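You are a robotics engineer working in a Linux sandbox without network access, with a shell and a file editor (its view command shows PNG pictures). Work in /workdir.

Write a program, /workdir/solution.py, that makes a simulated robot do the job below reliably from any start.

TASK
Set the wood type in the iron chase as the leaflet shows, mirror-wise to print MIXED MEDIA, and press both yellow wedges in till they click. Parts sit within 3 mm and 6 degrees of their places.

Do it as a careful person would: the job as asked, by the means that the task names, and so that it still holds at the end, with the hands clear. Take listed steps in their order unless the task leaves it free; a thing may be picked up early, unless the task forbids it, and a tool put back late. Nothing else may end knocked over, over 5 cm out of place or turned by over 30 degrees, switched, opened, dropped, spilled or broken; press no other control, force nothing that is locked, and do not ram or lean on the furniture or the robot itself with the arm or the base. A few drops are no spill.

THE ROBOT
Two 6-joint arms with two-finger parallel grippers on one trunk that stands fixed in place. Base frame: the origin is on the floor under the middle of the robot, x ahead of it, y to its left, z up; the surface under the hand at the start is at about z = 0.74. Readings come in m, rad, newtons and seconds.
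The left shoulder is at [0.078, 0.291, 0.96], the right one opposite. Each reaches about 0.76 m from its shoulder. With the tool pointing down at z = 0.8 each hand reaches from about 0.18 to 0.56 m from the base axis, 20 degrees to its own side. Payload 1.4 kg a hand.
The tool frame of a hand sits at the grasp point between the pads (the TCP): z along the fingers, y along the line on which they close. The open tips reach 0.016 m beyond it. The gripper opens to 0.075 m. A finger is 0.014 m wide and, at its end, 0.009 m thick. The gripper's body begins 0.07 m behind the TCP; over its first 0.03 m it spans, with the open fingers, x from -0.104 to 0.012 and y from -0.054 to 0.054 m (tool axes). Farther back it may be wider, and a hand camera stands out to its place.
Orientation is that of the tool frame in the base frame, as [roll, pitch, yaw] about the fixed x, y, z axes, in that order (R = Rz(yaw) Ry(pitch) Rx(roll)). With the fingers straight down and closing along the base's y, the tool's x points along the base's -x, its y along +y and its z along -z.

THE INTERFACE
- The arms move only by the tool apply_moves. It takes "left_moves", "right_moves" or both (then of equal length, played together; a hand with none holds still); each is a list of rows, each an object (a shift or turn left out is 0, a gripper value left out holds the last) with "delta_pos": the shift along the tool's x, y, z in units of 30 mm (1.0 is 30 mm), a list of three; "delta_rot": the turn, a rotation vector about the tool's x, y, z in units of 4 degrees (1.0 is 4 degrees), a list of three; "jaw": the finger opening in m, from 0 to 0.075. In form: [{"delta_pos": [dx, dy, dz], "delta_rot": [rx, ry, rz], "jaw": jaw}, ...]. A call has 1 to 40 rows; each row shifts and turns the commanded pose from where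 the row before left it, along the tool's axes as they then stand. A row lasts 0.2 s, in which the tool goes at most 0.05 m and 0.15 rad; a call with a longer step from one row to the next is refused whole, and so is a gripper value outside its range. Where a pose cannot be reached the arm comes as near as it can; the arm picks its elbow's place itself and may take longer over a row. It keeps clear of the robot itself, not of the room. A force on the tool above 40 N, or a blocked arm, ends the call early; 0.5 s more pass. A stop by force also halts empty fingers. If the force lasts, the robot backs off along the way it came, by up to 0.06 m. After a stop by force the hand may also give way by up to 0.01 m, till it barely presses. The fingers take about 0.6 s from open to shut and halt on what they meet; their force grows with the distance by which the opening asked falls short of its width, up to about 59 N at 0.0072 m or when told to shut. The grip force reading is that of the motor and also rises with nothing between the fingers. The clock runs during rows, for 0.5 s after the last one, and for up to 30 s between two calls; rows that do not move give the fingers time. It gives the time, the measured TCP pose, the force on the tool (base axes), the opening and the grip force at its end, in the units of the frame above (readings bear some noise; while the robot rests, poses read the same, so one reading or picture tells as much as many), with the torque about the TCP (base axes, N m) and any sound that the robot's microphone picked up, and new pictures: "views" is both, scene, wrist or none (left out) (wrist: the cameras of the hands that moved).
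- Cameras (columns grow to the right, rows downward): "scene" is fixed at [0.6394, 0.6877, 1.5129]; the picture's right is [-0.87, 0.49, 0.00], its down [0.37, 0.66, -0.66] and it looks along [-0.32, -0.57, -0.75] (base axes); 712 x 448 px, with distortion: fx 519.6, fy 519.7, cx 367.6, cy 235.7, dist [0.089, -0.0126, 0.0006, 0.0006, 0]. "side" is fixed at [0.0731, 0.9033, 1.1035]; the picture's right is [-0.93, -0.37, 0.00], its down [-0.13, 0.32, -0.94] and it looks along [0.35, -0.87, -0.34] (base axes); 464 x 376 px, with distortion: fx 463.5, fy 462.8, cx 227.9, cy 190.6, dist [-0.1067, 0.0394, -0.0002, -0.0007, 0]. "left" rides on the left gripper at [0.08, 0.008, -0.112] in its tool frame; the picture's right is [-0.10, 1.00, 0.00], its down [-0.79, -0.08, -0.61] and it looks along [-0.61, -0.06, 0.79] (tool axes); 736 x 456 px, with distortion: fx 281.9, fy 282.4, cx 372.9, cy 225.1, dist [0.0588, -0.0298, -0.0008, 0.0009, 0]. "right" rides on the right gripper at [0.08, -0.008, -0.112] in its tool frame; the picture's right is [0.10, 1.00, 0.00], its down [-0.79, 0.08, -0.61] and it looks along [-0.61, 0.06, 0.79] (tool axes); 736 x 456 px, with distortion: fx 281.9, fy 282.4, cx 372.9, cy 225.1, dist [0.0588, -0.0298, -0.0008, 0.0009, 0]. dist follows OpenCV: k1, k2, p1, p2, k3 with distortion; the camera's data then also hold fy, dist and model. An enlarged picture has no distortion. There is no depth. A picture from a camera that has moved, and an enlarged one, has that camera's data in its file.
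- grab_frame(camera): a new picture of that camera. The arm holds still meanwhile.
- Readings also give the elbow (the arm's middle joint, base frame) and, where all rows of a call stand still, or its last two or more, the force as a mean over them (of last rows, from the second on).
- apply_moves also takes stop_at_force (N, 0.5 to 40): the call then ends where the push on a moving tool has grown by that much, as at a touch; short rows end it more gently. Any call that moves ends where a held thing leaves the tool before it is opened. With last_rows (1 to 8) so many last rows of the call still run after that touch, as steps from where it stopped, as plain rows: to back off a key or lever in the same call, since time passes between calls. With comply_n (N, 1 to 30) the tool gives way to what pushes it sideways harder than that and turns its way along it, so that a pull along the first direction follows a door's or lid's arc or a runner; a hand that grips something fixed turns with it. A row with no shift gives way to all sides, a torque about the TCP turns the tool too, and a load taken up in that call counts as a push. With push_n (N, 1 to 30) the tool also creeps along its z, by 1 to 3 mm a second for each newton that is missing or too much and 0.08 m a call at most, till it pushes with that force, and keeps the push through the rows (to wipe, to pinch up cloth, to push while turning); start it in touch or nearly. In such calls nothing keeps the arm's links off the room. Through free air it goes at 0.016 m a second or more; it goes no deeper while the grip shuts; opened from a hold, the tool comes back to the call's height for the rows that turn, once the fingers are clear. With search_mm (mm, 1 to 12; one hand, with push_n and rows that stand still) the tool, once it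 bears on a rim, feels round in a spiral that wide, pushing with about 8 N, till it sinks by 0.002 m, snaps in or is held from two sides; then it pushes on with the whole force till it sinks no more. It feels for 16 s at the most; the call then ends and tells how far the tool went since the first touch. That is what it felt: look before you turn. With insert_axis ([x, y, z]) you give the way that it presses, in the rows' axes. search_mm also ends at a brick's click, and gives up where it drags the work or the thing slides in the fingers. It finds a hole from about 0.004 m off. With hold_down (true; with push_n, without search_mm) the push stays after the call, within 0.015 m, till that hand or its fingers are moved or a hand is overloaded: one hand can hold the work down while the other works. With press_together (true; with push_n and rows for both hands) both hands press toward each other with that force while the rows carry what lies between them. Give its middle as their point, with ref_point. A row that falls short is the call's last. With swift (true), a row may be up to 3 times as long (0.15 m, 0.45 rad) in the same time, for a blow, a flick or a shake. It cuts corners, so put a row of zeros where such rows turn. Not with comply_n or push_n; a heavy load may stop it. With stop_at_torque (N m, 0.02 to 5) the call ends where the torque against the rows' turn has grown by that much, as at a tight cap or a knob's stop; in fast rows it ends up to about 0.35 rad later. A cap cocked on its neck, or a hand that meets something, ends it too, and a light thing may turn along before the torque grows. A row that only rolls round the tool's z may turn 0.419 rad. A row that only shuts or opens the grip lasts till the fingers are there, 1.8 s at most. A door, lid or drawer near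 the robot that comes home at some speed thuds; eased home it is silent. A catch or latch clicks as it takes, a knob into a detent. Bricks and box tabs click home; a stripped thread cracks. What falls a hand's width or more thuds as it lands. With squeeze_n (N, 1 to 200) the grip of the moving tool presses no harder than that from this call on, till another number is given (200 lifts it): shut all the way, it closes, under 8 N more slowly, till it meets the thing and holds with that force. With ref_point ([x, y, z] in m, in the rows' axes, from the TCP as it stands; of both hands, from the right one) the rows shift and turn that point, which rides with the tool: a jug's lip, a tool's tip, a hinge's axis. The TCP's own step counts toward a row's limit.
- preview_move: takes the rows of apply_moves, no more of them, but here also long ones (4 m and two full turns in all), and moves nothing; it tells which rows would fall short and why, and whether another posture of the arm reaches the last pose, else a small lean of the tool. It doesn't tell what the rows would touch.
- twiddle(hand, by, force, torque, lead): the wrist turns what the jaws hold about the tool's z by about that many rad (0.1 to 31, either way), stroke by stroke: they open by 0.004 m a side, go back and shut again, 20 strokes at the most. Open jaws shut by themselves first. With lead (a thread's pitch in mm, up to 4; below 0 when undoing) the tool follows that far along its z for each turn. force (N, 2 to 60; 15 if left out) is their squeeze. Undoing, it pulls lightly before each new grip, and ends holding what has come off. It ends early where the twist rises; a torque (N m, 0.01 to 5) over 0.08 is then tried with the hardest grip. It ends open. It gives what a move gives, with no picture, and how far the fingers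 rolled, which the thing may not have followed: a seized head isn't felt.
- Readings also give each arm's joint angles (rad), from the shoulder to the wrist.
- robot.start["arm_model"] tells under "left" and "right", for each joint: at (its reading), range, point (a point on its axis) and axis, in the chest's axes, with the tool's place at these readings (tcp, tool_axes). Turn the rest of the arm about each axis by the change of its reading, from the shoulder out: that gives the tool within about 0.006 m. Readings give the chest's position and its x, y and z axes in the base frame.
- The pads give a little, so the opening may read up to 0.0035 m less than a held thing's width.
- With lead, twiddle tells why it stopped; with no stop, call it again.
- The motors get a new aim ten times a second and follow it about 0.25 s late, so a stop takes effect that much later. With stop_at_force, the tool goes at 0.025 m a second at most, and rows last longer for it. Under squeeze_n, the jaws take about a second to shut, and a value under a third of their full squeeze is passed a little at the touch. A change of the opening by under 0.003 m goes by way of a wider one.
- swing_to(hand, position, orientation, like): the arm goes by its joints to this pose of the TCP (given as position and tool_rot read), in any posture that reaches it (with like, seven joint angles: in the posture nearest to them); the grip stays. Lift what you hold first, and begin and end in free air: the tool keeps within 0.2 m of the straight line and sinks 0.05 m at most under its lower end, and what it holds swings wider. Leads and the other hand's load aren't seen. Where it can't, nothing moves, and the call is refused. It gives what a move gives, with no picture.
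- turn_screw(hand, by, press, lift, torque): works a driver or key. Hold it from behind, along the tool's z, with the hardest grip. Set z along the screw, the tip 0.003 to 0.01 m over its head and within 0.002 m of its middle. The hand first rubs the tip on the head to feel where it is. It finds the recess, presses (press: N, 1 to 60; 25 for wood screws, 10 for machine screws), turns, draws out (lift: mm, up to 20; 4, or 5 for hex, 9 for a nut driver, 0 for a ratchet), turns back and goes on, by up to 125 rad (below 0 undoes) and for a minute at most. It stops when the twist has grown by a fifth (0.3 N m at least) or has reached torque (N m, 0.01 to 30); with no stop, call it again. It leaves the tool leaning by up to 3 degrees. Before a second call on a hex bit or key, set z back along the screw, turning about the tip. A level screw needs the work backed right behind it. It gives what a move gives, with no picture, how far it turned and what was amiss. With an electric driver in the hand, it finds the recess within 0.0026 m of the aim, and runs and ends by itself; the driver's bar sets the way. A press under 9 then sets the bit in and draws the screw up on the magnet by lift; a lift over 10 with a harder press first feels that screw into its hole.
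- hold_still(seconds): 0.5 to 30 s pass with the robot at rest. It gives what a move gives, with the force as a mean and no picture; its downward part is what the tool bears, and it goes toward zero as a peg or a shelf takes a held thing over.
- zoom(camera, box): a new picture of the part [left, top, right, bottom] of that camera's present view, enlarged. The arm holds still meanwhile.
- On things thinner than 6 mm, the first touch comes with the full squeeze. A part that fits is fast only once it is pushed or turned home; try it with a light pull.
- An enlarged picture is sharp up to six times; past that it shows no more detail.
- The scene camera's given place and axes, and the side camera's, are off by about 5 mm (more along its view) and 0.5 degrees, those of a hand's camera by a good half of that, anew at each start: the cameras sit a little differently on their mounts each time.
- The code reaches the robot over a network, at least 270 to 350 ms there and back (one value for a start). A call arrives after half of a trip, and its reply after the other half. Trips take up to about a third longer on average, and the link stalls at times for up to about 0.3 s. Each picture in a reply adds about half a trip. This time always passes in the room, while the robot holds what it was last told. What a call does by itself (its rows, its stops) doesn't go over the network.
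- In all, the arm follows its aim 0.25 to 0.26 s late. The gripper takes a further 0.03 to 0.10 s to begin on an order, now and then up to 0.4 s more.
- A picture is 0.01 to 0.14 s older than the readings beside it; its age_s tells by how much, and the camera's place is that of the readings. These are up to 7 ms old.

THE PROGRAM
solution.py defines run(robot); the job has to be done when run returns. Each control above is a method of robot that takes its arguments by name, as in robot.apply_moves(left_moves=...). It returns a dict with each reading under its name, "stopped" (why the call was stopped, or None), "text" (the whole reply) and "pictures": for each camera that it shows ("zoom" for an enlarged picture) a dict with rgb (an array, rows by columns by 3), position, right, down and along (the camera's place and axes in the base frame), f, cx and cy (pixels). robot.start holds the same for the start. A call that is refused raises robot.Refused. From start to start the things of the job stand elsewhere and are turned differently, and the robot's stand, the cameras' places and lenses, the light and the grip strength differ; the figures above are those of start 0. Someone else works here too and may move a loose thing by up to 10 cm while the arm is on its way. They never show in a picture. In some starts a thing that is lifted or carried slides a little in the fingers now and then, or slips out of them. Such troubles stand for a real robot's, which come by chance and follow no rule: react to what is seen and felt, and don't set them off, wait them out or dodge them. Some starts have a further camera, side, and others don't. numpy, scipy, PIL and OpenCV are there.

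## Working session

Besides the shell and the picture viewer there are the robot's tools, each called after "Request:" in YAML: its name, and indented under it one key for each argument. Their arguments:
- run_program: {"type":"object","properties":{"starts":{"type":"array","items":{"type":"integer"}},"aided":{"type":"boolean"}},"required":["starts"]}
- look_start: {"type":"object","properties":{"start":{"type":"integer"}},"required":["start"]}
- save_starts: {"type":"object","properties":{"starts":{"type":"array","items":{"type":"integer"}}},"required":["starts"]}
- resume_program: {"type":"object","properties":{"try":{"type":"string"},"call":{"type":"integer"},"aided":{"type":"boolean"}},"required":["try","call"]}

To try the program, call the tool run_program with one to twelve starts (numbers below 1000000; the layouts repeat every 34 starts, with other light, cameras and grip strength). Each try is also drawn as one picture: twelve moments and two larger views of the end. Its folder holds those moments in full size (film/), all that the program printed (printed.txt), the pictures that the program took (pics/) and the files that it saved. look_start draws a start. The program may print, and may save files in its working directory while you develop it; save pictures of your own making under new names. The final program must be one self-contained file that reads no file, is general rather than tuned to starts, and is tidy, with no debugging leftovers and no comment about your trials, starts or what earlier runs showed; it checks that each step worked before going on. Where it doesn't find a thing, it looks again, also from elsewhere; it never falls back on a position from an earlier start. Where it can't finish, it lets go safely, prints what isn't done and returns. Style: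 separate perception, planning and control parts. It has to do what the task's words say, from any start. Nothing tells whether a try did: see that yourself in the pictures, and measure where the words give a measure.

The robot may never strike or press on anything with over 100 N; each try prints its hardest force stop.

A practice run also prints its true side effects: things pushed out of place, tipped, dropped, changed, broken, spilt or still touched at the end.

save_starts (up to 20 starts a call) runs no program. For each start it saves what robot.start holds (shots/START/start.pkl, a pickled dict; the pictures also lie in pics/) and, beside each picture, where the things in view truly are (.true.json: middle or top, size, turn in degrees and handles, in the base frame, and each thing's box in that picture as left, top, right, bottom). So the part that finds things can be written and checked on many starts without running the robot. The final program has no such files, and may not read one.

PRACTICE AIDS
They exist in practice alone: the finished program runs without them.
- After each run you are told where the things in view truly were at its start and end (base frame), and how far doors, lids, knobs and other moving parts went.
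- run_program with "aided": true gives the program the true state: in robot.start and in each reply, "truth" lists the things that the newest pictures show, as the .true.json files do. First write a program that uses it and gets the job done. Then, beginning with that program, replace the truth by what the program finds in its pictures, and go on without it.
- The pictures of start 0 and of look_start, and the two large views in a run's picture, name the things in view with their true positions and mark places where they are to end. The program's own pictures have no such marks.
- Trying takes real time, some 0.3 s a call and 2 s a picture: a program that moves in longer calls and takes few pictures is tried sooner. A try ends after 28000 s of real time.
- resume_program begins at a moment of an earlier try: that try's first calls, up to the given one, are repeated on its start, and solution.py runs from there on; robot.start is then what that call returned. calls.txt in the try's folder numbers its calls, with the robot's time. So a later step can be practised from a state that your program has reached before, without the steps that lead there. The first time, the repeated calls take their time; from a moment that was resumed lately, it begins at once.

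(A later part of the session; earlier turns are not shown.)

```bash
cd /workdir; cat src/c_edges.py src/f_kinematics.py
```

```text
# ======================================================================================
# Perception: fitting the edges of a known shape to a picture
# ======================================================================================

class Picture:
    """A picture with its lens.  Points are given in the camera's frame (right, down, along)."""

    def __init__(self, data):
        self.rgb = cv2.GaussianBlur(np.asarray(data["rgb"], np.float32), (0, 0), 0.7)
        self.focal = np.array([data["f"], data.get("fy", data["f"])], float)
        self.centre = np.array([data["cx"], data["cy"]], float)
        self.dist = np.array(data.get("dist", np.zeros(5)), float)
        axes = np.array([data["right"], data["down"], data["along"]], float).T
        self.told = pose(data["position"], Rotation.from_matrix(axes).as_matrix())
        self.hidden = np.zeros(self.rgb.shape[:2], np.uint8)

    def project(self, points):
        flat = points[..., :2] / np.maximum(points[..., 2:], 1e-3)
        if self.dist.any():
            k1, k2, p1, p2, k3 = self.dist
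            x, y = flat[..., 0], flat[..., 1]
            r2 = np.minimum(x * x + y * y, 2.6)
            radial = 1 + r2 * (k1 + r2 * (k2 + r2 * k3))
            flat = np.stack([x * radial + 2 * p1 * x * y + p2 * (r2 + 2 * x * x),
                             y * radial + 2 * p2 * x * y + p1 * (r2 + 2 * y * y)], -1)
        return flat * self.focal + self.centre

    def rays(self, pixels):
        lens = np.array([[self.focal[0], 0, self.centre[0]], [0, self.focal[1], self.centre[1]], [0, 0, 1]])
        flat = cv2.undistortPoints(np.array(pixels, float).reshape(-1, 1, 2), lens, self.dist)[:, 0]
        return np.c_[flat, np.ones(len(flat))]

    def shows(self, pixels, border=3):
        height, width = self.hidden.shape
        u, v = pixels[..., 0], pixels[..., 1]
        inside = (u >= border) & (u < width - 1 - border) & (v >= border) & (v < height - 1 - border)
        rows = np.clip(v + 0.5, 0, height - 1).astype(int)
        columns = np.clip(u + 0.5, 0, width - 1).astype(int)
        return inside & (self.hidden[rows, columns] == 0)

    def sample(self, pixels):
        pixels = pixels.astype(np.float32)
        return cv2.remap(self.rgb, pixels[..., 0], pixels[..., 1], cv2.INTER_LINEAR,
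                         borderMode=cv2.BORDER_REPLICATE)


@dataclass
class Edges:
    """The edge points of a shape that a camera can see, in the picture and in the shape's frame."""
    index: np.ndarray
    point: np.ndarray
    pixel: np.ndarray
    across: np.ndarray
    colour: np.ndarray
    trust: np.ndarray


def behind_boxes(points, eye, boxes):
    """Which points are hidden from the eye by one of the (pose, low corner, high corner) boxes."""
    hidden = np.zeros(len(points), bool)
    for frame, low, high in boxes:
        into = inverse(frame)
        start, ray = apply(into, points), (eye - points) @ into[:3, :3].T + 1e-12
        near, far = (low - start) / ray, (high - start) / ray
        enter, leave = np.minimum(near, far).max(1), np.maximum(near, far).min(1)
        hidden |= (leave > np.maximum(enter, 0)) & (enter < 1)
    return hidden


def visible_edges(picture, outline, frame, blockers=()):
    """Edges of an outline at the given pose in the camera; blockers are boxes in the camera's frame."""
    ray = unit(inverse(frame)[:3, 3] - outline.point)
    first, second = (ray * outline.first).sum(1), (ray * outline.second).sum(1)
    raised = outline.relief > 0
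    crease = (first > 0) & (second > 0) & ~raised
    seen = np.where(crease, np.minimum(first, second) > 0.12, np.maximum(first, second) > 0)
    seen = np.where(raised, first > 0.15, seen)
    sharpness = (outline.first * outline.second).sum(1, keepdims=True)
    leaving = np.where(first[:, None] > 0, outline.second - sharpness * outline.first,
                       outline.first - sharpness * outline.second)
    side = unit(np.cross(outline.tangent, ray))
    side *= np.sign((side * leaving).sum(1, keepdims=True))
    between = outline.first + outline.second
    point = outline.point + outline.radius[:, None] * (np.where(crease[:, None], unit(between), side) - between)
    point = point - (outline.relief * (second > 0))[:, None] * outline.first
    in_camera = apply(frame, point)
    pixel = picture.project(in_camera)
    trust = np.where(crease, outline.crease_trust, outline.trust)
    seen &= (trust > 0) & (in_camera[:, 2] > 0.02) & picture.shows(pixel)
    if len(blockers):
        seen[seen] = ~behind_boxes(in_camera[seen], np.zeros(3), blockers)
    point, pixel, in_camera = point[seen], pixel[seen], in_camera[seen]
    along = unit(picture.project(in_camera + 0.2 * MM * outline.tangent[seen] @ frame[:3, :3].T) - pixel)
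    across = along[:, ::-1] * (1, -1)
    outside = picture.project(in_camera + 0.2 * MM * side[seen] @ frame[:3, :3].T) - pixel
    across *= np.sign((across * outside).sum(1, keepdims=True))
    colour = np.where(crease[:, None], outline.crease_colour, outline.colour)[seen]
    return Edges(np.flatnonzero(seen), point, pixel, across, colour, trust[seen])


def edge_strength(fall, level, colour):
    """How well a fall of colour across an edge suits the expected one; no colour means any change."""
    expected = (fall * colour).sum(-1)
    anything = 0.6 * np.sqrt((fall * fall).mean(-1))
    return np.where(np.abs(colour).sum(-1) > 0, expected, anything) / (level + 25)


def find_edges(picture, edges, reach):
    """Looks across each edge point for the real edge: its offset in pixels and its strength, 0 to 1."""
    half = int(np.ceil(2 * reach)) + 2
    steps = np.arange(-half, half + 1.0)
    line = edges.pixel[:, None] + steps[:, None] * edges.across[:, None]
    along = edges.across[:, None, ::-1] * (1, -1)
    profile = (picture.sample(line - along) + picture.sample(line) + picture.sample(line + along)) / 3
    level = (profile[:, :-2] + profile[:, 2:]).mean(-1) / 2
    fall = profile[:, :-2] - profile[:, 2:]
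    steps = steps[1:-1]
    raw = edge_strength(fall, 75.0, edges.colour[:, None])
    strength = np.maximum(raw, 0) * 100 / (level + 25)
    strength = strength / (strength + 0.12)
    peak = (raw[:, 1:-1] >= raw[:, :-2]) & (raw[:, 1:-1] > raw[:, 2:]) & picture.shows(line[:, 2:-2], 0)
    merit = peak * strength[:, 1:-1] ** 2 * np.exp(-0.5 * (steps[1:-1] / reach) ** 2)
    best, rows = merit.argmax(1) + 1, np.arange(len(merit))
    before, here, after = raw[rows, best - 1], raw[rows, best], raw[rows, best + 1]
    fraction = np.clip(0.5 * (after - before) / np.maximum(2 * here - before - after, 1e-9), -0.5, 0.5)
    return steps[best] + fraction, strength[rows, best] * (merit.max(1) > 0)


def edge_slopes(picture, edges, frame):
    """Pixels by which each edge point moves across itself for each part of a twist of the shape."""
    in_camera = apply(frame, edges.point)
    gradient = np.stack([((picture.project(in_camera + 1e-5 * axis) - edges.pixel) * edges.across).sum(1) / 1e-5
                         for axis in (X, Y, Z)], 1) @ frame[:3, :3]
    return np.c_[gradient, np.cross(edges.point, gradient)]


def stiffness(shifts, angles):
    """Information matrix of a pose that is known within these millimetres and degrees."""
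    spread = np.r_[np.broadcast_to(shifts, 3) * MM, np.broadcast_to(angles, 3) * DEG]
    return np.diag(spread ** -2.0)


@dataclass
class Fit:
    frame: np.ndarray
    score: float = 0.0
    count: int = 0
    covariance: np.ndarray = field(default_factory=lambda: np.eye(6))

    def spread(self):
        """The largest uncertainty of the place, in metres."""
        return float(np.sqrt(np.linalg.eigvalsh(self.covariance[:3, :3])[-1]))


def fit_outline(picture, outline, start, prior, belief, blockers=(), reaches=(5, 4, 3, 3, 2, 2, 1.5, 1.2, 1.2)):
    """Moves an outline from start onto its edges; belief says how firmly it is tied to the prior pose."""
    frame, information = start, belief
    for reach in reaches:
        edges = visible_edges(picture, outline, frame, blockers)
        if len(edges.point) < 12:
            return Fit(start)
        offset, strength = find_edges(picture, edges, reach)
        slopes = edge_slopes(picture, edges, frame)
        base = edges.trust * strength ** 2 / (0.8 * reach) ** 2
        away, twist = to_twist(inverse(prior) @ frame), np.zeros(6)
        for width in (1.5 * reach, reach, 0.6 * reach, 0.5 * reach):
            weight = base / (1 + ((offset - slopes @ twist) / width) ** 2) ** 2
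            information = slopes.T @ (weight[:, None] * slopes) + belief
            twist = np.linalg.solve(information, slopes.T @ (weight * offset) - belief @ away)
        frame = frame @ from_twist(twist)
    agreement = np.minimum(strength / 0.6, 1) * np.exp(-0.5 * ((offset - slopes @ twist) / 0.8) ** 2)
    return Fit(frame, float(np.average(agreement, weights=edges.trust)), len(offset), np.linalg.inv(information))


# ======================================================================================
# Planning: the arm's kinematics
# ======================================================================================

SIDES = {"left": 1, "right": -1}
SHOULDER_AXIS, SHOULDER_OUT, SHOULDER_HEIGHT = (0.06, 0.30), 0.02, 0.96
UPPER_ARM, FOREARM, FOREARM_BEND = 0.264, np.hypot(0.245, 0.06), np.arctan2(0.06, 0.245)
WRIST_LINK, WRIST_TO_TOOL = 0.074, np.array([0.044, 0.0, 0.1663])
PITCH_LIMIT, ROLL_LIMIT = 1.515, 2.04
DOWN = np.diag([-1.0, 1.0, -1.0, 1.0])


def shoulder(side):
    return np.array([SHOULDER_AXIS[0], SIDES[side] * SHOULDER_AXIS[1], SHOULDER_HEIGHT])


def forward(side, joints):
    """Tool pose for the joints: swivel, shoulder, elbow, and the wrist's pitch, yaw and roll."""
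    swivel, upper, elbow, pitch, yaw, roll = joints
    lower, tilt = upper + elbow - FOREARM_BEND, upper + elbow + pitch - np.pi
    out = SHOULDER_OUT + UPPER_ARM * np.sin(upper) + FOREARM * np.sin(lower) - WRIST_LINK * np.sin(tilt)
    up = UPPER_ARM * np.cos(upper) + FOREARM * np.cos(lower) - WRIST_LINK * np.cos(tilt)
    return (pose(shoulder(side)) @ turn(Z, swivel) @ shift(out, 0, up) @ turn(Y, tilt) @ turn(X, yaw)
            @ turn(Z, roll) @ DOWN @ pose(WRIST_TO_TOOL))


def solve(side, tools):
    """Joints for one tool pose or a stack of them, and by how much the arm could stretch further."""
    axes = tools[..., :3, :3]
    wrist = tools[..., :3, 3] - axes @ WRIST_TO_TOOL - shoulder(side)
    swivel = np.arctan2(wrist[..., 1], wrist[..., 0])
    cos, sin = np.cos(swivel)[..., None], np.sin(swivel)[..., None]
    outward = cos * axes[..., 0, :] + sin * axes[..., 1, :]
    sideways = cos * axes[..., 1, :] - sin * axes[..., 0, :]
    tilt = np.arctan2(-outward[..., 2], -axes[..., 2, 2])
    yaw = np.arcsin(np.clip(sideways[..., 2], -1, 1))
    roll = np.arctan2(-sideways[..., 0], sideways[..., 1])
    out = np.hypot(wrist[..., 0], wrist[..., 1]) - SHOULDER_OUT + WRIST_LINK * np.sin(tilt)
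    up = wrist[..., 2] + WRIST_LINK * np.cos(tilt)
    span = np.hypot(out, up)
    bend = np.arccos(np.clip((span ** 2 - UPPER_ARM ** 2 - FOREARM ** 2) / (2 * UPPER_ARM * FOREARM), -1, 1))
    upper = np.arctan2(out, up) - np.arctan2(FOREARM * np.sin(bend), UPPER_ARM + FOREARM * np.cos(bend))
    elbow = bend + FOREARM_BEND
    joints = np.stack([swivel, upper, elbow, tilt + np.pi - upper - elbow, yaw, roll], -1)
    return joints, UPPER_ARM + FOREARM - span


def jacobian(side, joints):
    """Shift and turn of the tool, in the base's axes, for each joint."""
    tool, columns = forward(side, joints), []
    for nudge in np.eye(6) * 1e-5:
        columns.append(difference(forward(side, joints + nudge), tool) / 1e-5)
    return np.array(columns).T


def difference(frame, other):
    """Shift and turn, in the base's axes, that lead from the other pose to this one."""
    return np.r_[frame[:3, 3] - other[:3, 3], rotation_vector(frame[:3, :3] @ other[:3, :3].T)]


def displaced(frame, change):
    return pose(frame[:3, 3] + change[:3], rotation(change[3:]) @ frame[:3, :3])
```

```bash
cd /workdir; cat solution.py; cat exp/arm1.py
```

```text
"""Sets wood type in a chase, mirror-wise, and locks both rows with their wedges.

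Lengths are in metres, angles in radians, poses are 4 x 4 matrices.  The frame of the chase and of
each part has its origin under the middle, x along the rows, y toward the top of the letters, z up.
"""
import itertools
from dataclasses import dataclass, field

import cv2
import numpy as np
from scipy.spatial.transform import Rotation

cv2.setNumThreads(1)

MM = 0.001
DEG = np.pi / 180
X, Y, Z = np.eye(3)


# ======================================================================================
# Geometry
# ======================================================================================

def rotation(vector):
    return cv2.Rodrigues(np.array(vector, float))[0]


def rotation_vector(matrix):
    return Rotation.from_matrix(matrix[:3, :3]).as_rotvec()


def pose(position=(0, 0, 0), matrix=None):
    result = np.eye(4)
    result[:3, 3] = position
    if matrix is not None:
        result[:3, :3] = matrix
    return result


def shift(x=0.0, y=0.0, z=0.0):
    return pose((x, y, z))


def turn(axis, angle):
    return pose(matrix=rotation(axis * angle))


def inverse(frame):
    return pose(-frame[:3, :3].T @ frame[:3, 3], frame[:3, :3].T)


def apply(frame, points):
    return np.asarray(points) @ frame[:3, :3].T + frame[:3, 3]


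def from_twist(twist):
    return pose(twist[:3], rotation(twist[3:]))


def to_twist(frame):
    return np.r_[frame[:3, 3], rotation_vector(frame)]


def heading(frame):
    return np.arctan2(frame[1, 0], frame[0, 0])


def lean(frame):
    return np.arccos(np.clip(frame[2, 2], -1, 1))


def wrap(angle, period=2 * np.pi):
    return (angle + period / 2) % period - period / 2


def unit(vectors):
    vectors = np.asarray(vectors, float)
    return vectors / np.maximum(np.linalg.norm(vectors, axis=-1, keepdims=True), 1e-12)


def distance(a, b):
    """Distance between the origins of two poses, seen from above."""
    return float(np.linalg.norm(a[:2, 3] - b[:2, 3]))


# ======================================================================================
# Planning: the arm's kinematics
# ======================================================================================

SIDES = {"left": 1, "right": -1}
SHOULDER_AXIS, SHOULDER_OUT, SHOULDER_HEIGHT = (0.06, 0.30), 0.02, 0.96
UPPER_ARM, FOREARM, FOREARM_BEND = 0.264, np.hypot(0.245, 0.06), np.arctan2(0.06, 0.245)
WRIST_LINK, WRIST_TO_TOOL = 0.074, np.array([0.044, 0.0, 0.1663])
PITCH_LIMIT, ROLL_LIMIT = 1.515, 2.04
DOWN = np.diag([-1.0, 1.0, -1.0, 1.0])


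def shoulder(side):
    return np.array([SHOULDER_AXIS[0], SIDES[side] * SHOULDER_AXIS[1], SHOULDER_HEIGHT])


def forward(side, joints):
    """Tool pose for the joints: swivel, shoulder, elbow, and the wrist's pitch, yaw and roll."""
    swivel, upper, elbow, pitch, yaw, roll = joints
    lower, tilt = upper + elbow - FOREARM_BEND, upper + elbow + pitch - np.pi
    out = SHOULDER_OUT + UPPER_ARM * np.sin(upper) + FOREARM * np.sin(lower) - WRIST_LINK * np.sin(tilt)
    up = UPPER_ARM * np.cos(upper) + FOREARM * np.cos(lower) - WRIST_LINK * np.cos(tilt)
    return (pose(shoulder(side)) @ turn(Z, swivel) @ shift(out, 0, up) @ turn(Y, tilt) @ turn(X, yaw)
            @ turn(Z, roll) @ DOWN @ pose(WRIST_TO_TOOL))


def solve(side, tools):
    """Joints for one tool pose or a stack of them, and by how much the arm could stretch further."""
    axes = tools[..., :3, :3]
    wrist = tools[..., :3, 3] - axes @ WRIST_TO_TOOL - shoulder(side)
    swivel = np.arctan2(wrist[..., 1], wrist[..., 0])
    cos, sin = np.cos(swivel)[..., None], np.sin(swivel)[..., None]
    outward = cos * axes[..., 0, :] + sin * axes[..., 1, :]
    sideways = cos * axes[..., 1, :] - sin * axes[..., 0, :]
    tilt = np.arctan2(-outward[..., 2], -axes[..., 2, 2])
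    yaw = np.arcsin(np.clip(sideways[..., 2], -1, 1))
    roll = np.arctan2(-sideways[..., 0], sideways[..., 1])
    out = np.hypot(wrist[..., 0], wrist[..., 1]) - SHOULDER_OUT + WRIST_LINK * np.sin(tilt)
    up = wrist[..., 2] + WRIST_LINK * np.cos(tilt)
    span = np.hypot(out, up)
    bend = np.arccos(np.clip((span ** 2 - UPPER_ARM ** 2 - FOREARM ** 2) / (2 * UPPER_ARM * FOREARM), -1, 1))
    upper = np.arctan2(out, up) - np.arctan2(FOREARM * np.sin(bend), UPPER_ARM + FOREARM * np.cos(bend))
    elbow = bend + FOREARM_BEND
    joints = np.stack([swivel, upper, elbow, tilt + np.pi - upper - elbow, yaw, roll], -1)
    return joints, UPPER_ARM + FOREARM - span


def jacobian(side, joints):
    """Shift and turn of the tool, in the base's axes, for each joint."""
    tool, columns = forward(side, joints), []
    for nudge in np.eye(6) * 1e-5:
        columns.append(difference(forward(side, joints + nudge), tool) / 1e-5)
    return np.array(columns).T


def difference(frame, other):
    """Shift and turn, in the base's axes, that lead from the other pose to this one."""
    return np.r_[frame[:3, 3] - other[:3, 3], rotation_vector(frame[:3, :3] @ other[:3, :3].T)]


def displaced(frame, change):
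    return pose(frame[:3, 3] + change[:3], rotation(change[3:]) @ frame[:3, :3])
class JointPlay:
    """Learns how far each joint trails its aim: a steady sag plus friction against the motion."""
    def __init__(self):
        self.state = np.c_[np.zeros(6), np.array([0.3, 0.8, 0.35, 0.35, 0.42, 0.37]) * DEG]
        self.noise = np.array([0.08, 0.15, 0.22, 0.18, 0.12, 0.1]) * DEG
        self.covariance = np.array([np.diag([0.2, 0.1]) ** 2 * DEG ** 2] * 6)

    def lead(self, motion):
        return self.state[:, 0] + self.state[:, 1] * np.tanh(motion / (0.06 * DEG))

    def doubt(self, angle):
        self.covariance[:, 0, 0] += angle ** 2

    def learn(self, lag, motion):
        for joint in np.flatnonzero(np.abs(motion) > 0.15 * DEG):
            row = np.array([1.0, np.sign(motion[joint])])
            spread = self.covariance[joint] @ row
            gain = spread / (row @ spread + self.noise[joint] ** 2)
            self.state[joint] += gain * (lag[joint] - row @ self.state[joint])
            self.covariance[joint] -= np.outer(gain, spread)
        self.doubt(0.03 * DEG)

class Arm:
    def __init__(self, robot, side):
        self.robot, self.side, self.reply = robot, side, robot.start
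        self.play = JointPlay(); self.aim = self.read(); self.log=[]
    def read(self):
        return pose(self.reply[self.side + "_position"], Rotation.from_euler("xyz", self.reply[self.side + "_tool_rot"]).as_matrix())
    def follow(self, tools, jaw=None, takeup=True, learn=True, pace=0.04, tag='', **opt):
        q0 = qs = solve(self.side, self.read())[0]; aims=[]
        for T in tools:
            q = solve(self.side, T)[0]; lead = self.play.lead(q - q0); d = difference(T, forward(self.side, q0))
            n = int(max(1, np.ceil(np.linalg.norm(d[:3]) / pace), np.ceil(np.linalg.norm(d[3:]) / 0.11)))
            aims += [forward(self.side, q0 + (q - q0) * i / n + lead) for i in range(0 if takeup else 1, n + 1)]
            last = q - q0; q0 = q
        rows=[]
        for A in aims:
            t = to_twist(inverse(self.aim) @ A); self.aim = A
            rows.append({"delta_pos": (t[:3] / 0.03).tolist(), "delta_rot": (t[3:] / (4 * DEG)).tolist()})
        if jaw is not None: rows[0]['jaw']=jaw
        self.reply = self.robot.apply_moves(**{self.side + "_moves": rows}, **opt)
        q = solve(self.side, self.read())[0]; lag=solve(self.side, self.aim)[0] - q
        self.play.doubt(0.15*DEG*min(1,np.abs(q-qs).max()/0.3))
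        if learn: self.play.learn(lag, np.where(np.abs(q-qs)>0.12*DEG,last,0))
        self.log.append(dict(tag=tag,T=tools[-1],read=self.read(),aim=self.aim,state=self.play.state.copy(),r={k:v for k,v in self.reply.items() if k not in('truth','pictures')},truth=self.reply.get('truth')))
import pickle
def TT(p,yaw,pit=0): return pose(p)@turn(Z,yaw*DEG)@turn(Y,-pit*DEG)@DOWN
def run(robot):
    T=robot.start['truth'];C=[t for t in T if 'chase' in t['name']][0]
    a=Arm(robot,'left');b=Arm(robot,'right');pics=[];pv=[]
    for m in (a,b):
        s=SIDES[m.side];m.follow([TT([0.27,s*0.42,0.99],s*5,0)],takeup=False,views='wrist');pics.append((m.side,m.reply['pictures'][m.side],m.reply))
    for box in ([0,0,712,448],):
        pics.append(('scene',robot.grab_frame(camera='scene')['pictures']['scene'],None))
    c=robot.start['pictures']['scene'];Rc=np.array([c['right'],c['down'],c['along']])
    for y in (-.3,.03,.36):
        v=(np.array([[x,y+d,.76] for x in (C['centre'][0]-.19,C['centre'][0]+.23) for d in (-.2,.2)])-c['position'])@Rc.T
        u=v[:,:2]/v[:,2:]*c['f']+[c['cx'],c['cy']];lo=np.maximum(u.min(0),0);hi=np.minimum(u.max(0),[712,448])
        pics.append(('zoom',robot.zoom(camera='scene',box=[int(lo[0]),int(lo[1]),int(hi[0]),int(hi[1])])['pictures']['zoom'],None))
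    if abs(C['centre'][0]-.386)<.0005 or abs(C['centre'][0]-.429)<.0005:
        rng=np.random.default_rng(1);P=np.array(C['centre'])
        a.follow([TT([0.36,0.2,0.88],-70)],takeup=False)
        for p,pit in ((P+[0,0,.07],0),([0.50,0.05,0.81],15)):
          for k in range(6):
            G=TT(np.array(p)+rng.uniform(-1,1,3)*[.02,.03,.005],-90+rng.uniform(-5,5),pit)
            for it in range(3): a.follow([G],tag='it%d'%it)
            a.follow([shift(0,0,-.012)@G],tag='down',pace=.005)
        a.follow([TT(P+[0,0,.06],-90)],jaw=0)
        for z in range(30,-14,-4): a.follow([TT(P+[0,0,z*MM+.012],-90)],tag='press',learn=z>10)
        a.follow([TT(P+[0,0,.018],-90)]);a.follow([TT(P+[0.03,0,.018],-90)])
        for x in range(36,76,4): a.follow([TT(P+[x*MM,0,.018],-90)],tag='side',learn=False)
        a.follow([TT(P+[0.03,0,.018],-90)]);a.follow([TT(P+[0,0.1,.1],-45)],jaw=0.075)
        if abs(C['centre'][0]-.386)<.0005:
          for y,z,yaw,pit in [(y,z,yaw,pit) for y,z in ((.3,.772),(.05,.772),(.15,.83)) for yaw,pit in ((0,0),(0,-20),(0,20),(-45,0),(-90,0),(-90,20),(-90,-20),(-120,0),(45,0))]:
            poses=[a.aim]+[TT([x,y,z],yaw,pit) for x in np.linspace(.33,.14,39)];rows=[]
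            for A,B in zip(poses,poses[1:]):
                t=to_twist(inverse(A)@B);rows.append({"delta_pos": (t[:3] / 0.03).tolist(), "delta_rot": (t[3:] / (4 * DEG)).tolist()})
            pv.append((y,z,yaw,pit,robot.preview_move(left_moves=rows)['text']))
    pickle.dump(dict(log=a.log,pics=pics,pv=pv),open('log.pkl','wb'))
class JointPlay:
    """Learns how far each joint trails its aim: a steady sag plus friction against the motion."""
    def __init__(self):
        self.state = np.c_[np.zeros(6), np.array([0.3, 0.8, 0.35, 0.35, 0.42, 0.37]) * DEG]
        self.noise = np.array([0.08, 0.15, 0.22, 0.18, 0.12, 0.1]) * DEG
        self.covariance = np.array([np.diag([0.2, 0.1]) ** 2 * DEG ** 2] * 6)

    def lead(self, motion):
        return self.state[:, 0] + self.state[:, 1] * np.tanh(motion / (0.06 * DEG))

    def doubt(self, angle):
        self.covariance[:, 0, 0] += angle ** 2

    def learn(self, lag, motion):
        for joint in np.flatnonzero(np.abs(motion) > 0.15 * DEG):
            row = np.array([1.0, np.sign(motion[joint])])
            spread = self.covariance[joint] @ row
            gain = spread / (row @ spread + self.noise[joint] ** 2)
            self.state[joint] += gain * (lag[joint] - row @ self.state[joint])
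            self.covariance[joint] -= np.outer(gain, spread)
        self.doubt(0.03 * DEG)

class Arm:
    def __init__(self, robot, side):
        self.robot, self.side, self.reply = robot, side, robot.start
        self.play = JointPlay(); self.aim = self.read(); self.log=[]
    def read(self):
        return pose(self.reply[self.side + "_position"], Rotation.from_euler("xyz", self.reply[self.side + "_tool_rot"]).as_matrix())
    def follow(self, tools, jaw=None, takeup=True, learn=True, pace=0.04, tag='', **opt):
        q0 = qs = solve(self.side, self.read())[0]; aims=[]
        for T in tools:
            q = solve(self.side, T)[0]; lead = self.play.lead(q - q0); d = difference(T, forward(self.side, q0))
            n = int(max(1, np.ceil(np.linalg.norm(d[:3]) / pace), np.ceil(np.linalg.norm(d[3:]) / 0.11)))
            aims += [forward(self.side, q0 + (q - q0) * i / n + lead) for i in range(0 if takeup else 1, n + 1)]
            last = q - q0; q0 = q
        rows=[]
        for A in aims:
            t = to_twist(inverse(self.aim) @ A); self.aim = A
            rows.append({"delta_pos": (t[:3] / 0.03).tolist(), "delta_rot": (t[3:] / (4 * DEG)).tolist()})
        if jaw is not None: rows[0]['jaw']=jaw
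        self.reply = self.robot.apply_moves(**{self.side + "_moves": rows}, **opt)
        q = solve(self.side, self.read())[0]; lag=solve(self.side, self.aim)[0] - q
        self.play.doubt(0.15*DEG*min(1,np.abs(q-qs).max()/0.3))
        if learn: self.play.learn(lag, np.where(np.abs(q-qs)>0.12*DEG,last,0))
        self.log.append(dict(tag=tag,T=tools[-1],read=self.read(),aim=self.aim,state=self.play.state.copy(),r={k:v for k,v in self.reply.items() if k not in('truth','pictures')},truth=self.reply.get('truth')))
```

```bash
cd /workdir; for f in exp/cal.py exp/cal_blocks.py exp/cal_fing.py exp/cal_fing2.py exp/errmodel.py exp/mont.py exp/an.py truth.py; do echo "#### $f"; cat $f; done
```

```text
#### exp/cal.py
exec(open('/workdir/exp/an.py').read());exec(open('/workdir/exp/mont.py').read())
rpose=pose
for f in ('a_geometry','b_shapes','c_edges'): exec(open(f'/workdir/src/{f}.py').read())
def draw(pic,edges,im=None,s=2,col=(0,255,0)):
    if im is None: im=cv2.resize(np.clip(255*(pic.rgb/255)**.75,0,255).astype(np.uint8),None,fx=s,fy=s,interpolation=cv2.INTER_CUBIC)
    for p in edges.pixel: cv2.circle(im,tuple((((p+.5)*s-.5)*16).astype(int).tolist()),16,col,-1,cv2.LINE_AA,4)
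    return im
def shift_search(picture,outline,frame,radius,blockers=()):
    e=visible_edges(picture,outline,frame,blockers)
    g=cv2.GaussianBlur(picture.rgb,(0,0),1.2);r=radius
    gx=-cv2.Sobel(g,-1,1,0,ksize=1);gy=-cv2.Sobel(g,-1,0,1,ksize=1);lv=g.mean(-1)
    pad=lambda a:np.pad(a,((r,r),(r,r))+((0,0),)*(a.ndim-2))
    gx,gy,lv=pad(gx),pad(gy),pad(lv);tot=0
    for p,n,c,t in zip(np.round(e.pixel).astype(int),e.across,e.colour,e.trust):
        sl=np.s_[p[1]:p[1]+2*r+1,p[0]:p[0]+2*r+1]
        s=edge_strength(gx[sl]*n[0]+gy[sl]*n[1],lv[sl],c);tot=tot+t*s/(np.abs(s)+.1)
    iy,ix=np.unravel_index(tot.argmax(),tot.shape);d=np.array([ix-r,iy-r])
    m=e.pixel.mean(0);a,b=unit(picture.rays([m,m+d]))
    return pose(matrix=rotation(np.cross(a,b)))@frame,tot.max()/e.trust.sum()
def truth_frame(t,h): return pose(np.array(t['centre'])-[0,0,h/2],Rz(t['yaw']))
def bundle(build,p,sig,views,iters=6,reach=(3,2,2,1.5,1.2,1.2),pbel=None):
    """views: list of dict(pic,frame,prior,belief,blockers); returns params, sd"""
    p=np.array(p,float);p0=p.copy();sig=np.array(sig,float);n=len(p)
    for it in range(iters):
        rc=reach[min(it,len(reach)-1)]
        H=np.diag(sig**-2.);g=(p0-p)/sig**2;rs=[]
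        cache={}
        def B(q,v):
            k=(tuple(q),v.get('arg'))
            if k not in cache: cache[k]=build(q,*([v['arg']] if 'arg' in v else []))
            return cache[k]
        for v in views:
            o=B(p,v);pic=v['pic'];bl=v.get('blockers',())
            f=fit_outline(pic,o,v['frame'],v['prior'],v['belief'],bl,reaches=(rc,rc));v['frame']=f.frame;v['score']=f.score
            e=visible_edges(pic,o,f.frame,bl);off,st=find_edges(pic,e,rc)
            w=e.trust*st**2/(1+(off/(.6*rc))**2)**2/0.5**2
            Jp=np.zeros((len(off),n))
            for k in range(n):
                q=p.copy();q[k]+=1e-3;o2=B(q,v)
                if len(o2.point)!=len(o.point): continue
                e2=visible_edges(pic,o2,f.frame,bl)
                _,i1,i2=np.intersect1d(e.index,e2.index,return_indices=True)
                d=((e2.pixel[i2]-e.pixel[i1])*e.across[i1]).sum(1)/1e-3
                Jp[i1,k]=np.where(abs(d)<30,d,0)
            Jx=edge_slopes(pic,e,f.frame);away=to_twist(inverse(v['prior'])@f.frame)
            A=Jx.T@(w[:,None]*Jx)+v['belief'];Bm=Jx.T@(w[:,None]*Jp);gx=Jx.T@(w*off)-v['belief']@away
            H+=Jp.T@(w[:,None]*Jp)-Bm.T@np.linalg.solve(A,Bm);g+=Jp.T@(w*off)-Bm.T@np.linalg.solve(A,gx)
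            rs.append(np.sqrt((w*off**2).sum()/w.sum()))
        p+=np.linalg.solve(H,g)
    return p,np.sqrt(np.diag(np.linalg.inv(H))),np.array(rs)
def dark_mask(pic):
    m=(pic.rgb.max(-1)<75).astype(np.uint8);m=cv2.morphologyEx(m,cv2.MORPH_OPEN,np.ones((9,9)))
    n,lab=cv2.connectedComponents(m);ids=[i for i in np.unique(lab[-1]) if i]
    pic.hidden=cv2.dilate(np.isin(lab,ids).astype(np.uint8),np.ones((13,13)))
#### exp/cal_blocks.py
exec(open('/workdir/exp/cal.py').read())
def pairs(p): return [(p[i],p[i+1]) for i in range(0,len(p),2)]
def Mg(p):
    x,a,b,c,d,e,f=p; return [with_mirror_image([(0,a),(b,c),(b,-d),(x,-d),(x,d),(e,d),(0,f)])]
def Xg(p):
    a,b,c,d,e,f,g,h=p;q=[(a,0),(b,c),(b,d),(e,f),(g,f),(0,h)]
    q=[(0,-h),(g,-f),(e,-f),(b,-d),(b,-c),(a,0),(b,c),(b,d),(e,f),(g,f),(0,h)]
    return [with_mirror_image(q)]
def Dg(p):
    x,y,x0,a,xi,yi,ai,x1=p
    arc=lambda x0,a,b:[(x0-a*np.sin(t),b*np.cos(t)) for t in np.linspace(0,np.pi,9)]
    return [[(x,-y),(x,y)]+arc(x0,a,y),([(xi,-yi),(xi,yi)]+arc(x1,ai,yi))[::-1]]
def Ag(p):
    a,b,c,d,e,f,g,h,i,j,k,l=p
    return [with_mirror_image([(0,a),(b,a),(c,-d),(e,-d),(f,g),(f,h),(i,d)]),[(0,j),(k,l),(-k,l)]]
def Eg(p):
    a,b,c,d,e,f=p;return [with_lower_half([(a,b),(-a,b),(-a,c),(d,c),(d,e),(f,e)])]
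def Ig(p): return [rectangle(2*p[0],2*p[1])]
def Dia(p):
    a,b,c,d=p;return [[(a,0),(0,b),(-a,0),(0,-b)],[(c,0),(0,-d),(-c,0),(0,d)]]
def Star(p):
    a,b,s=p;return [[((b if i%2 else a)*np.cos(i*np.pi/8),s/13*(b if i%2 else a)*np.sin(i*np.pi/8)) for i in range(16)]]
G={'letter m':(36,Mg,[15.7,-13.4,10,2.6,17.8,11.3,-1.3]),'letter x':(30,Xg,[3.7,13.1,14.2,16.2,10.8,17.7,8.2,5.8]),
'letter d':(28,Dg,[11.6,17.7,1,12.6,6,11.9,7,1.2]),'letter a':(33,Ag,[-9.7,6.3,9.5,17.8,12.2,14.6,-16.6,-14.7,1.7,6.1,3.7,-3.4]),
'letter e':(25,Eg,[10.3,17.7,12,4.5,2.9,-6.4]),'letter i':(17,Ig,[2.9,17.7]),'diamond':(34,Dia,[13.5,17.2,5.4,6.9]),'star':(31,Star,[13,6,13])}
def maker(n):
    w,g,_=G[n]
    def build(p):
        W,D,rel,r=p[:4];o=Outline();dark=n in('diamond','star')
        o.add_prism(rectangle(W,D),0,21,colour=ANY if dark else WOOD,radius=r,trust=.5,crease_trust=.15,step=2.03)
        for poly in g(p[4:]): o.add_figure(poly,23,rel,{'diamond':RED,'star':BLUE}.get(n,DARK),step=1.53)
        return o.finish()
    return build
def wedge(p):
    W,D,a,b=p;o=Outline()
    o.add_prism([(a,0),(W/2,b),(W/2,21),(-W/2,21),(-W/2,b),(-a,0)],-D/2,D/2,np.array([X,Z,-Y]),colour=YELLOW,step=1.53,crease_trust=.6)
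    return o.finish()
if __name__=='__main__':
  ims=[]
  logs={st:pickle.load(open(f'runs/007_start{st}/log.pkl','rb')) for st in (0,6)}
  for n in ["diamond","star","wedge"]:
    build=maker(n) if n!='wedge' else wedge
    p=[G[n][0],40,2,.8]+G[n][2] if n!='wedge' else [16,38,5,5]
    o=build(p);V=[]
    for st,L in logs.items():
      for l in L:
        if 'pic' not in l: continue
        pic=None
        for t in things(st):
            if n not in t['name']: continue
            pic=pic or Picture(l['pic']);F=inverse(pic.told)@truth_frame(t,.023);c=F[:3,3]
            u=pic.project(c)
            if c[2]<0.05 or np.linalg.norm(c)/pic.focal[0]>0.00055 or not pic.shows(u,30): continue
            if n not in('diamond','star'): dark_mask(pic)
            if len(visible_edges(pic,o,F).pixel)<60: continue
            best=None
            for tl in ([Z*0] if not t['tilt'] else [Z*0,X,-X,Y,-Y]):
                F0=F@pose(matrix=rotation(tl*.2))
                F1,sc=shift_search(pic,o,F0,90)
                f=fit_outline(pic,o,F1,F0,stiffness(20,10),reaches=(8,6,5,4,3,3,2,2,1.5,1.2,1.2))
                if best is None or f.score>best.score: best=f
            if best.score>0.5 and best.count>90: V.append(dict(pic=pic,frame=best.frame,prior=best.frame,belief=stiffness(20,10)))
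    sig=[.3,.02,1,.5]+[1]*(len(p)-4) if n!='wedge' else [1,.02,2,2]
    p,sd,rs=bundle(build,p,sig,V,6)
    print(n,len(V),p,'\n    sd',sd[:4],'rms',rs,'score',np.array([v['score'] for v in V]))
    v=max(V,key=lambda v:-v['frame'][2,3]/v['pic'].focal[0]);e=visible_edges(v['pic'],build(p),v['frame']);c=e.pixel.mean(0)*2
    ims.append(cv2.resize(cv2.getRectSubPix(draw(v['pic'],e),(600,600),tuple(c)),(400,400),interpolation=cv2.INTER_AREA))
  grid(ims,'pics/a.png',5)
#### exp/cal_fing.py
exec(open('/workdir/exp/cal.py').read())
def mount(side):
    s=1 if side=='left' else -1
    M=np.array([[-.098*s,.9952,0],[-.7878,-.0773*s,-.6112],[-.6083,-.0598*s,.7913]]).T
    return pose([.08,.008*s,-.1112],Rotation.from_matrix(M).as_matrix())
if __name__=='__main__':
  L=pickle.load(open('runs/007_start0/log.pkl','rb'));P=[l for l in L if l['tag']=='finger']
  M=mount('right');pics=[Picture(l['pic']) for l in P];gaps=[74.8,40.1,0]
  # (picture, finger sign, pixel)
  obs={'tipout':[(0,-1,(222,98)),(1,-1,(290,103)),(0,1,(521,122)),(1,1,(456,117))],
  'tipin':[(0,-1,(231,101)),(1,-1,(298,106)),(0,1,(511,125)),(1,1,(448,119))],
  'pad':[(0,-1,(233,128)),(1,-1,(297,135)),(0,1,(503,155)),(1,1,(440,148))],
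  'knee':[(0,-1,(170,158)),(1,-1,(253,161)),(2,-1,(346,170)),(0,1,(564,181)),(1,1,(491,178)),(2,1,(400,174))],
  'shoulder':[(0,-1,(20,272)),(1,-1,(132,274)),(2,-1,(248,287)),(1,1,(636,333)),(2,1,(517,327))],
  'padnear':[(0,-1,(120,307)),(1,-1,(230,313)),(0,1,(617,335)),(1,1,(517,328))]}
  from scipy.optimize import least_squares
  def res(x,o): return np.concatenate([pics[i].project(apply(inverse(M),np.array([x[0],s*(x[1]+gaps[i]/2)+x[3],x[2]])*MM))-u for i,s,u in o])
  for k,o in obs.items():
    r=least_squares(res,[0,0,0,0],args=(o,));print(k,r.x,np.abs(r.fun).max())
  for i,s,u in [(0,-1,(202,361)),(1,-1,(272,365)),(0,1,(507,440)),(1,1,(440,372))]:
    d=M[:3,:3]@pics[i].rays([u])[0];t=(s*gaps[i]/2000+r.x[3]*MM-M[1,3])/d[1];print((M[:3,3]+t*d)*1e3)
#### exp/cal_fing2.py
__name__='x'
exec(open('/workdir/exp/cal_fing.py').read())
BLACK=(-.3,-.45,-.25)
def fingers(p,gap):
    o=Outline()
    v1=np.array([p[0],p[1],p[2]]);v2=np.array(p[3:6]);v3=np.array([p[6],p[7],-40]);v4=np.array([p[8],p[14],p[9]]);v5=np.array([p[10],p[15],p[11]]);v6=np.array([p[12],p[16],-25])
    v5b=np.array([p[13],p[17],0])
    for s in (1,-1):
        f=lambda v:np.array([v[0],s*(v[1]+gap/2),v[2]])
        k=dict(relief=1e-3,step=1.03)
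        o.add(f(v1),f(v2),X,s*Y,BLACK,**k);o.add(f(v2),f(v3),X,s*Y,BLACK,**k)
        o.add(f(v4),f(v5),X,-s*Y,BLACK,**k);o.add(f(v5),f(v5b),X,-s*Y,BLACK,**k);o.add(f(v5b),f(v6),X,-s*Y,BLACK,**k)
    return o.finish()
p=[6.5,2,15.7,7.9,6.3,-14,9.4,15.4,6,15.7,-5,16,-34,-18,0,0,1,0.5]
V=[]
for st in (0,6):
    L=pickle.load(open(f'runs/007_start{st}/log.pkl','rb'))
    for l in [l for l in L if l['tag']=='finger'][:2]:
        F=inverse(mount('right'));V.append(dict(pic=Picture(l['pic']),frame=F,prior=F,belief=stiffness(2.7,.3),arg=l['r']['right_finger_gap']*1e3,side='right'))
for st in range(20):
    s=start(st)
    for side in ('left','right'):
        F=inverse(mount(side));V.append(dict(pic=Picture(s['pictures'][side]),frame=F,prior=F,belief=stiffness(2.7,.3),arg=s[side+'_finger_gap']*1e3,side=side))
for v in V: v['frame']=fit_outline(v['pic'],fingers(p,v['arg']),v['frame'],v['prior'],v['belief'],reaches=(6,5,4,3)).frame
p,sd,rs=bundle(fingers,p,[1,1,.3]+[2]*6+[.3,2,.3,5,3,.3,.5,2,1],V,7,reach=(3,3,2,2,1.5,1.2))
print(p,'\n',sd,'\n',rs,'\n',np.array([v['score'] for v in V]))
for side in ('left','right'):
    T=np.array([to_twist(inverse(v['prior'])@v['frame'])*np.r_[[1e3]*3,[57.3]*3] for v in V[4:] if v['side']==side])
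    print(side,T.mean(0),T.std(0))
for v in V[:4]+[V[5],V[17]]: print(to_twist(inverse(v['prior'])@v['frame'])*np.r_[[1e3]*3,[57.3]*3])
ims=[cv2.getRectSubPix(draw(v['pic'],visible_edges(v['pic'],fingers(p,v['arg']),v['frame'])),(1000,500),(740,420 if i<2 else 520)) for i,v in enumerate([V[0],V[1],V[4],V[7]])]
grid(ims,'pics/a.png',2)
pickle.dump({(st,side):inverse(V[4+2*st+i]['frame']) for st in range(20) for i,side in enumerate(('left','right'))},open('exp/mounts.pkl','wb'))
#### exp/errmodel.py
__name__='x'
exec(open('/workdir/exp/cal_fing.py').read())
MT=pickle.load(open('exp/mounts.pkl','rb'))
def chase():
    W,D,w,d,mw,md,my,fl,mz=220,131.1,188.85,100.2,60,11,-58.15,4.5,17.3
    o=Outline()
    for k in range(4):
        R=Rz(90*k);a,b,c,e=(W/2,D/2,w/2,d/2) if k%2==0 else (D/2,W/2,d/2,w/2)
        o.add(R@[a,-b,16],R@[a,b,16],Z,R@X,IRON,BRIGHT,crease_trust=1,trust=.6,step=4.1)
        o.add(R@[c,-e,16],R@[c,e,16],Z,-R@X,BRIGHT,BRIGHT,crease_trust=1,trust=.3,step=4.1)
    o.add_figure(rectangle(mw,md,my),mz,0.01,RED,step=2.1)
    return o.finish()
o=chase()
from scipy.optimize import least_squares
for st in (0,6):
    s=start(st);K=Kin(s['arm_model']['left'],np.array([0,0,.96]))
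    t=[t for t in things(st) if 'chase' in t['name']][0];F=truth_frame(t,.016)
    D=[]
    for s_,l,G in pickle.load(open('exp/chase_fits.pkl','rb')):
        if s_!=st: continue
        pic=Picture(l['pic']);dark_mask(pic);f=fit_outline(pic,o,G,G,stiffness(30,8))
        if f.spread()>.0012: continue
        true=F@inverse(f.frame)@inverse(MT[st,'left']);read=pic.told@inverse(mount('left'))
        q=K.ik(read[:3,3],read[:3,:3],joints(l['r'],'left'));qt=K.ik(true[:3,3],true[:3,:3],q)
        print(st,q,(true[:3,3]-read[:3,3])*1e3,np.degrees(rotation_vector(true@inverse(read))),np.degrees(qt-q))
        D.append((q,true))
    def res(x):
        out=[]
        for q,true in D:
            p,R=K.fk(q+x[:6]);T=pose(p,R)
            out+=[(true[:3,3]-p)*1e3,np.degrees(rotation_vector(true@inverse(T)))*3]
        return np.concatenate(out)
    r=least_squares(res,np.zeros(6));print(np.degrees(r.x));print(r.fun.reshape(-1,6)/[1,1,1,3,3,3])
#### exp/mont.py
import cv2,numpy as np
def mont(ims,path,cols=4,w=490,rot=False,labels=None):
    out=[]
    for i,im in enumerate(ims):
        h=int(w*456/736);im=cv2.resize(im,(w,h),interpolation=cv2.INTER_AREA)
        if rot: im=np.ascontiguousarray(im[::-1,::-1])
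        cv2.putText(im,str(labels[i] if labels else i),(3,16),0,0.55,(255,255,0),2)
        out.append(im)
    while len(out)%cols: out.append(out[0]*0)
    cv2.imwrite(path,np.vstack([np.hstack(out[i:i+cols]) for i in range(0,len(out),cols)])[...,::-1])
def crop(im,cx,cy,r=130,s=2,grid=20):
    x0,y0=int(cx-r),int(cy-r)
    M=np.array([[s,0,-x0*s+(s-1)/2],[0,s,-y0*s+(s-1)/2]],float)
    o=cv2.warpAffine(im,M,(2*r*s,2*r*s),flags=cv2.INTER_CUBIC)
    for x in range(-(-x0//grid)*grid,x0+2*r,grid):
        cv2.line(o,((x-x0)*s,0),((x-x0)*s,6),(255,255,255),1)
        if x%(2*grid)==0: cv2.putText(o,str(x),((x-x0)*s-12,18),0,0.4,(255,255,255),1)
    for y in range(-(-y0//grid)*grid,y0+2*r,grid):
        cv2.line(o,(0,(y-y0)*s),(6,(y-y0)*s),(255,255,255),1)
        if y%(2*grid)==0: cv2.putText(o,str(y),(8,(y-y0)*s+4),0,0.4,(255,255,255),1)
    return o
def grid(ims,path,cols):
    ims=list(ims)
    while len(ims)%cols: ims.append(ims[0]*0)
    cv2.imwrite(path,np.vstack([np.hstack(ims[i:i+cols]) for i in range(0,len(ims),cols)])[...,::-1])
#### exp/an.py
exec(open('/workdir/exp/lib.py').read());exec(open('/workdir/exp/kin.py').read())
import sys,glob;sys.path.insert(0,'/workdir')
from truth import *
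np.set_printoptions(precision=2,suppress=True,linewidth=200)
#### truth.py
import json,glob,pickle,numpy as np
def things(i):
    out={}
    for f in sorted(glob.glob(f'/workdir/shots/{i}/pics/*.true.json')):
        for t in json.load(open(f))['things']:
            out[(t['name'],tuple(t['centre']))]=t
    return list(out.values())
def start(i): return pickle.load(open(f'/workdir/shots/{i}/start.pkl','rb'))
```

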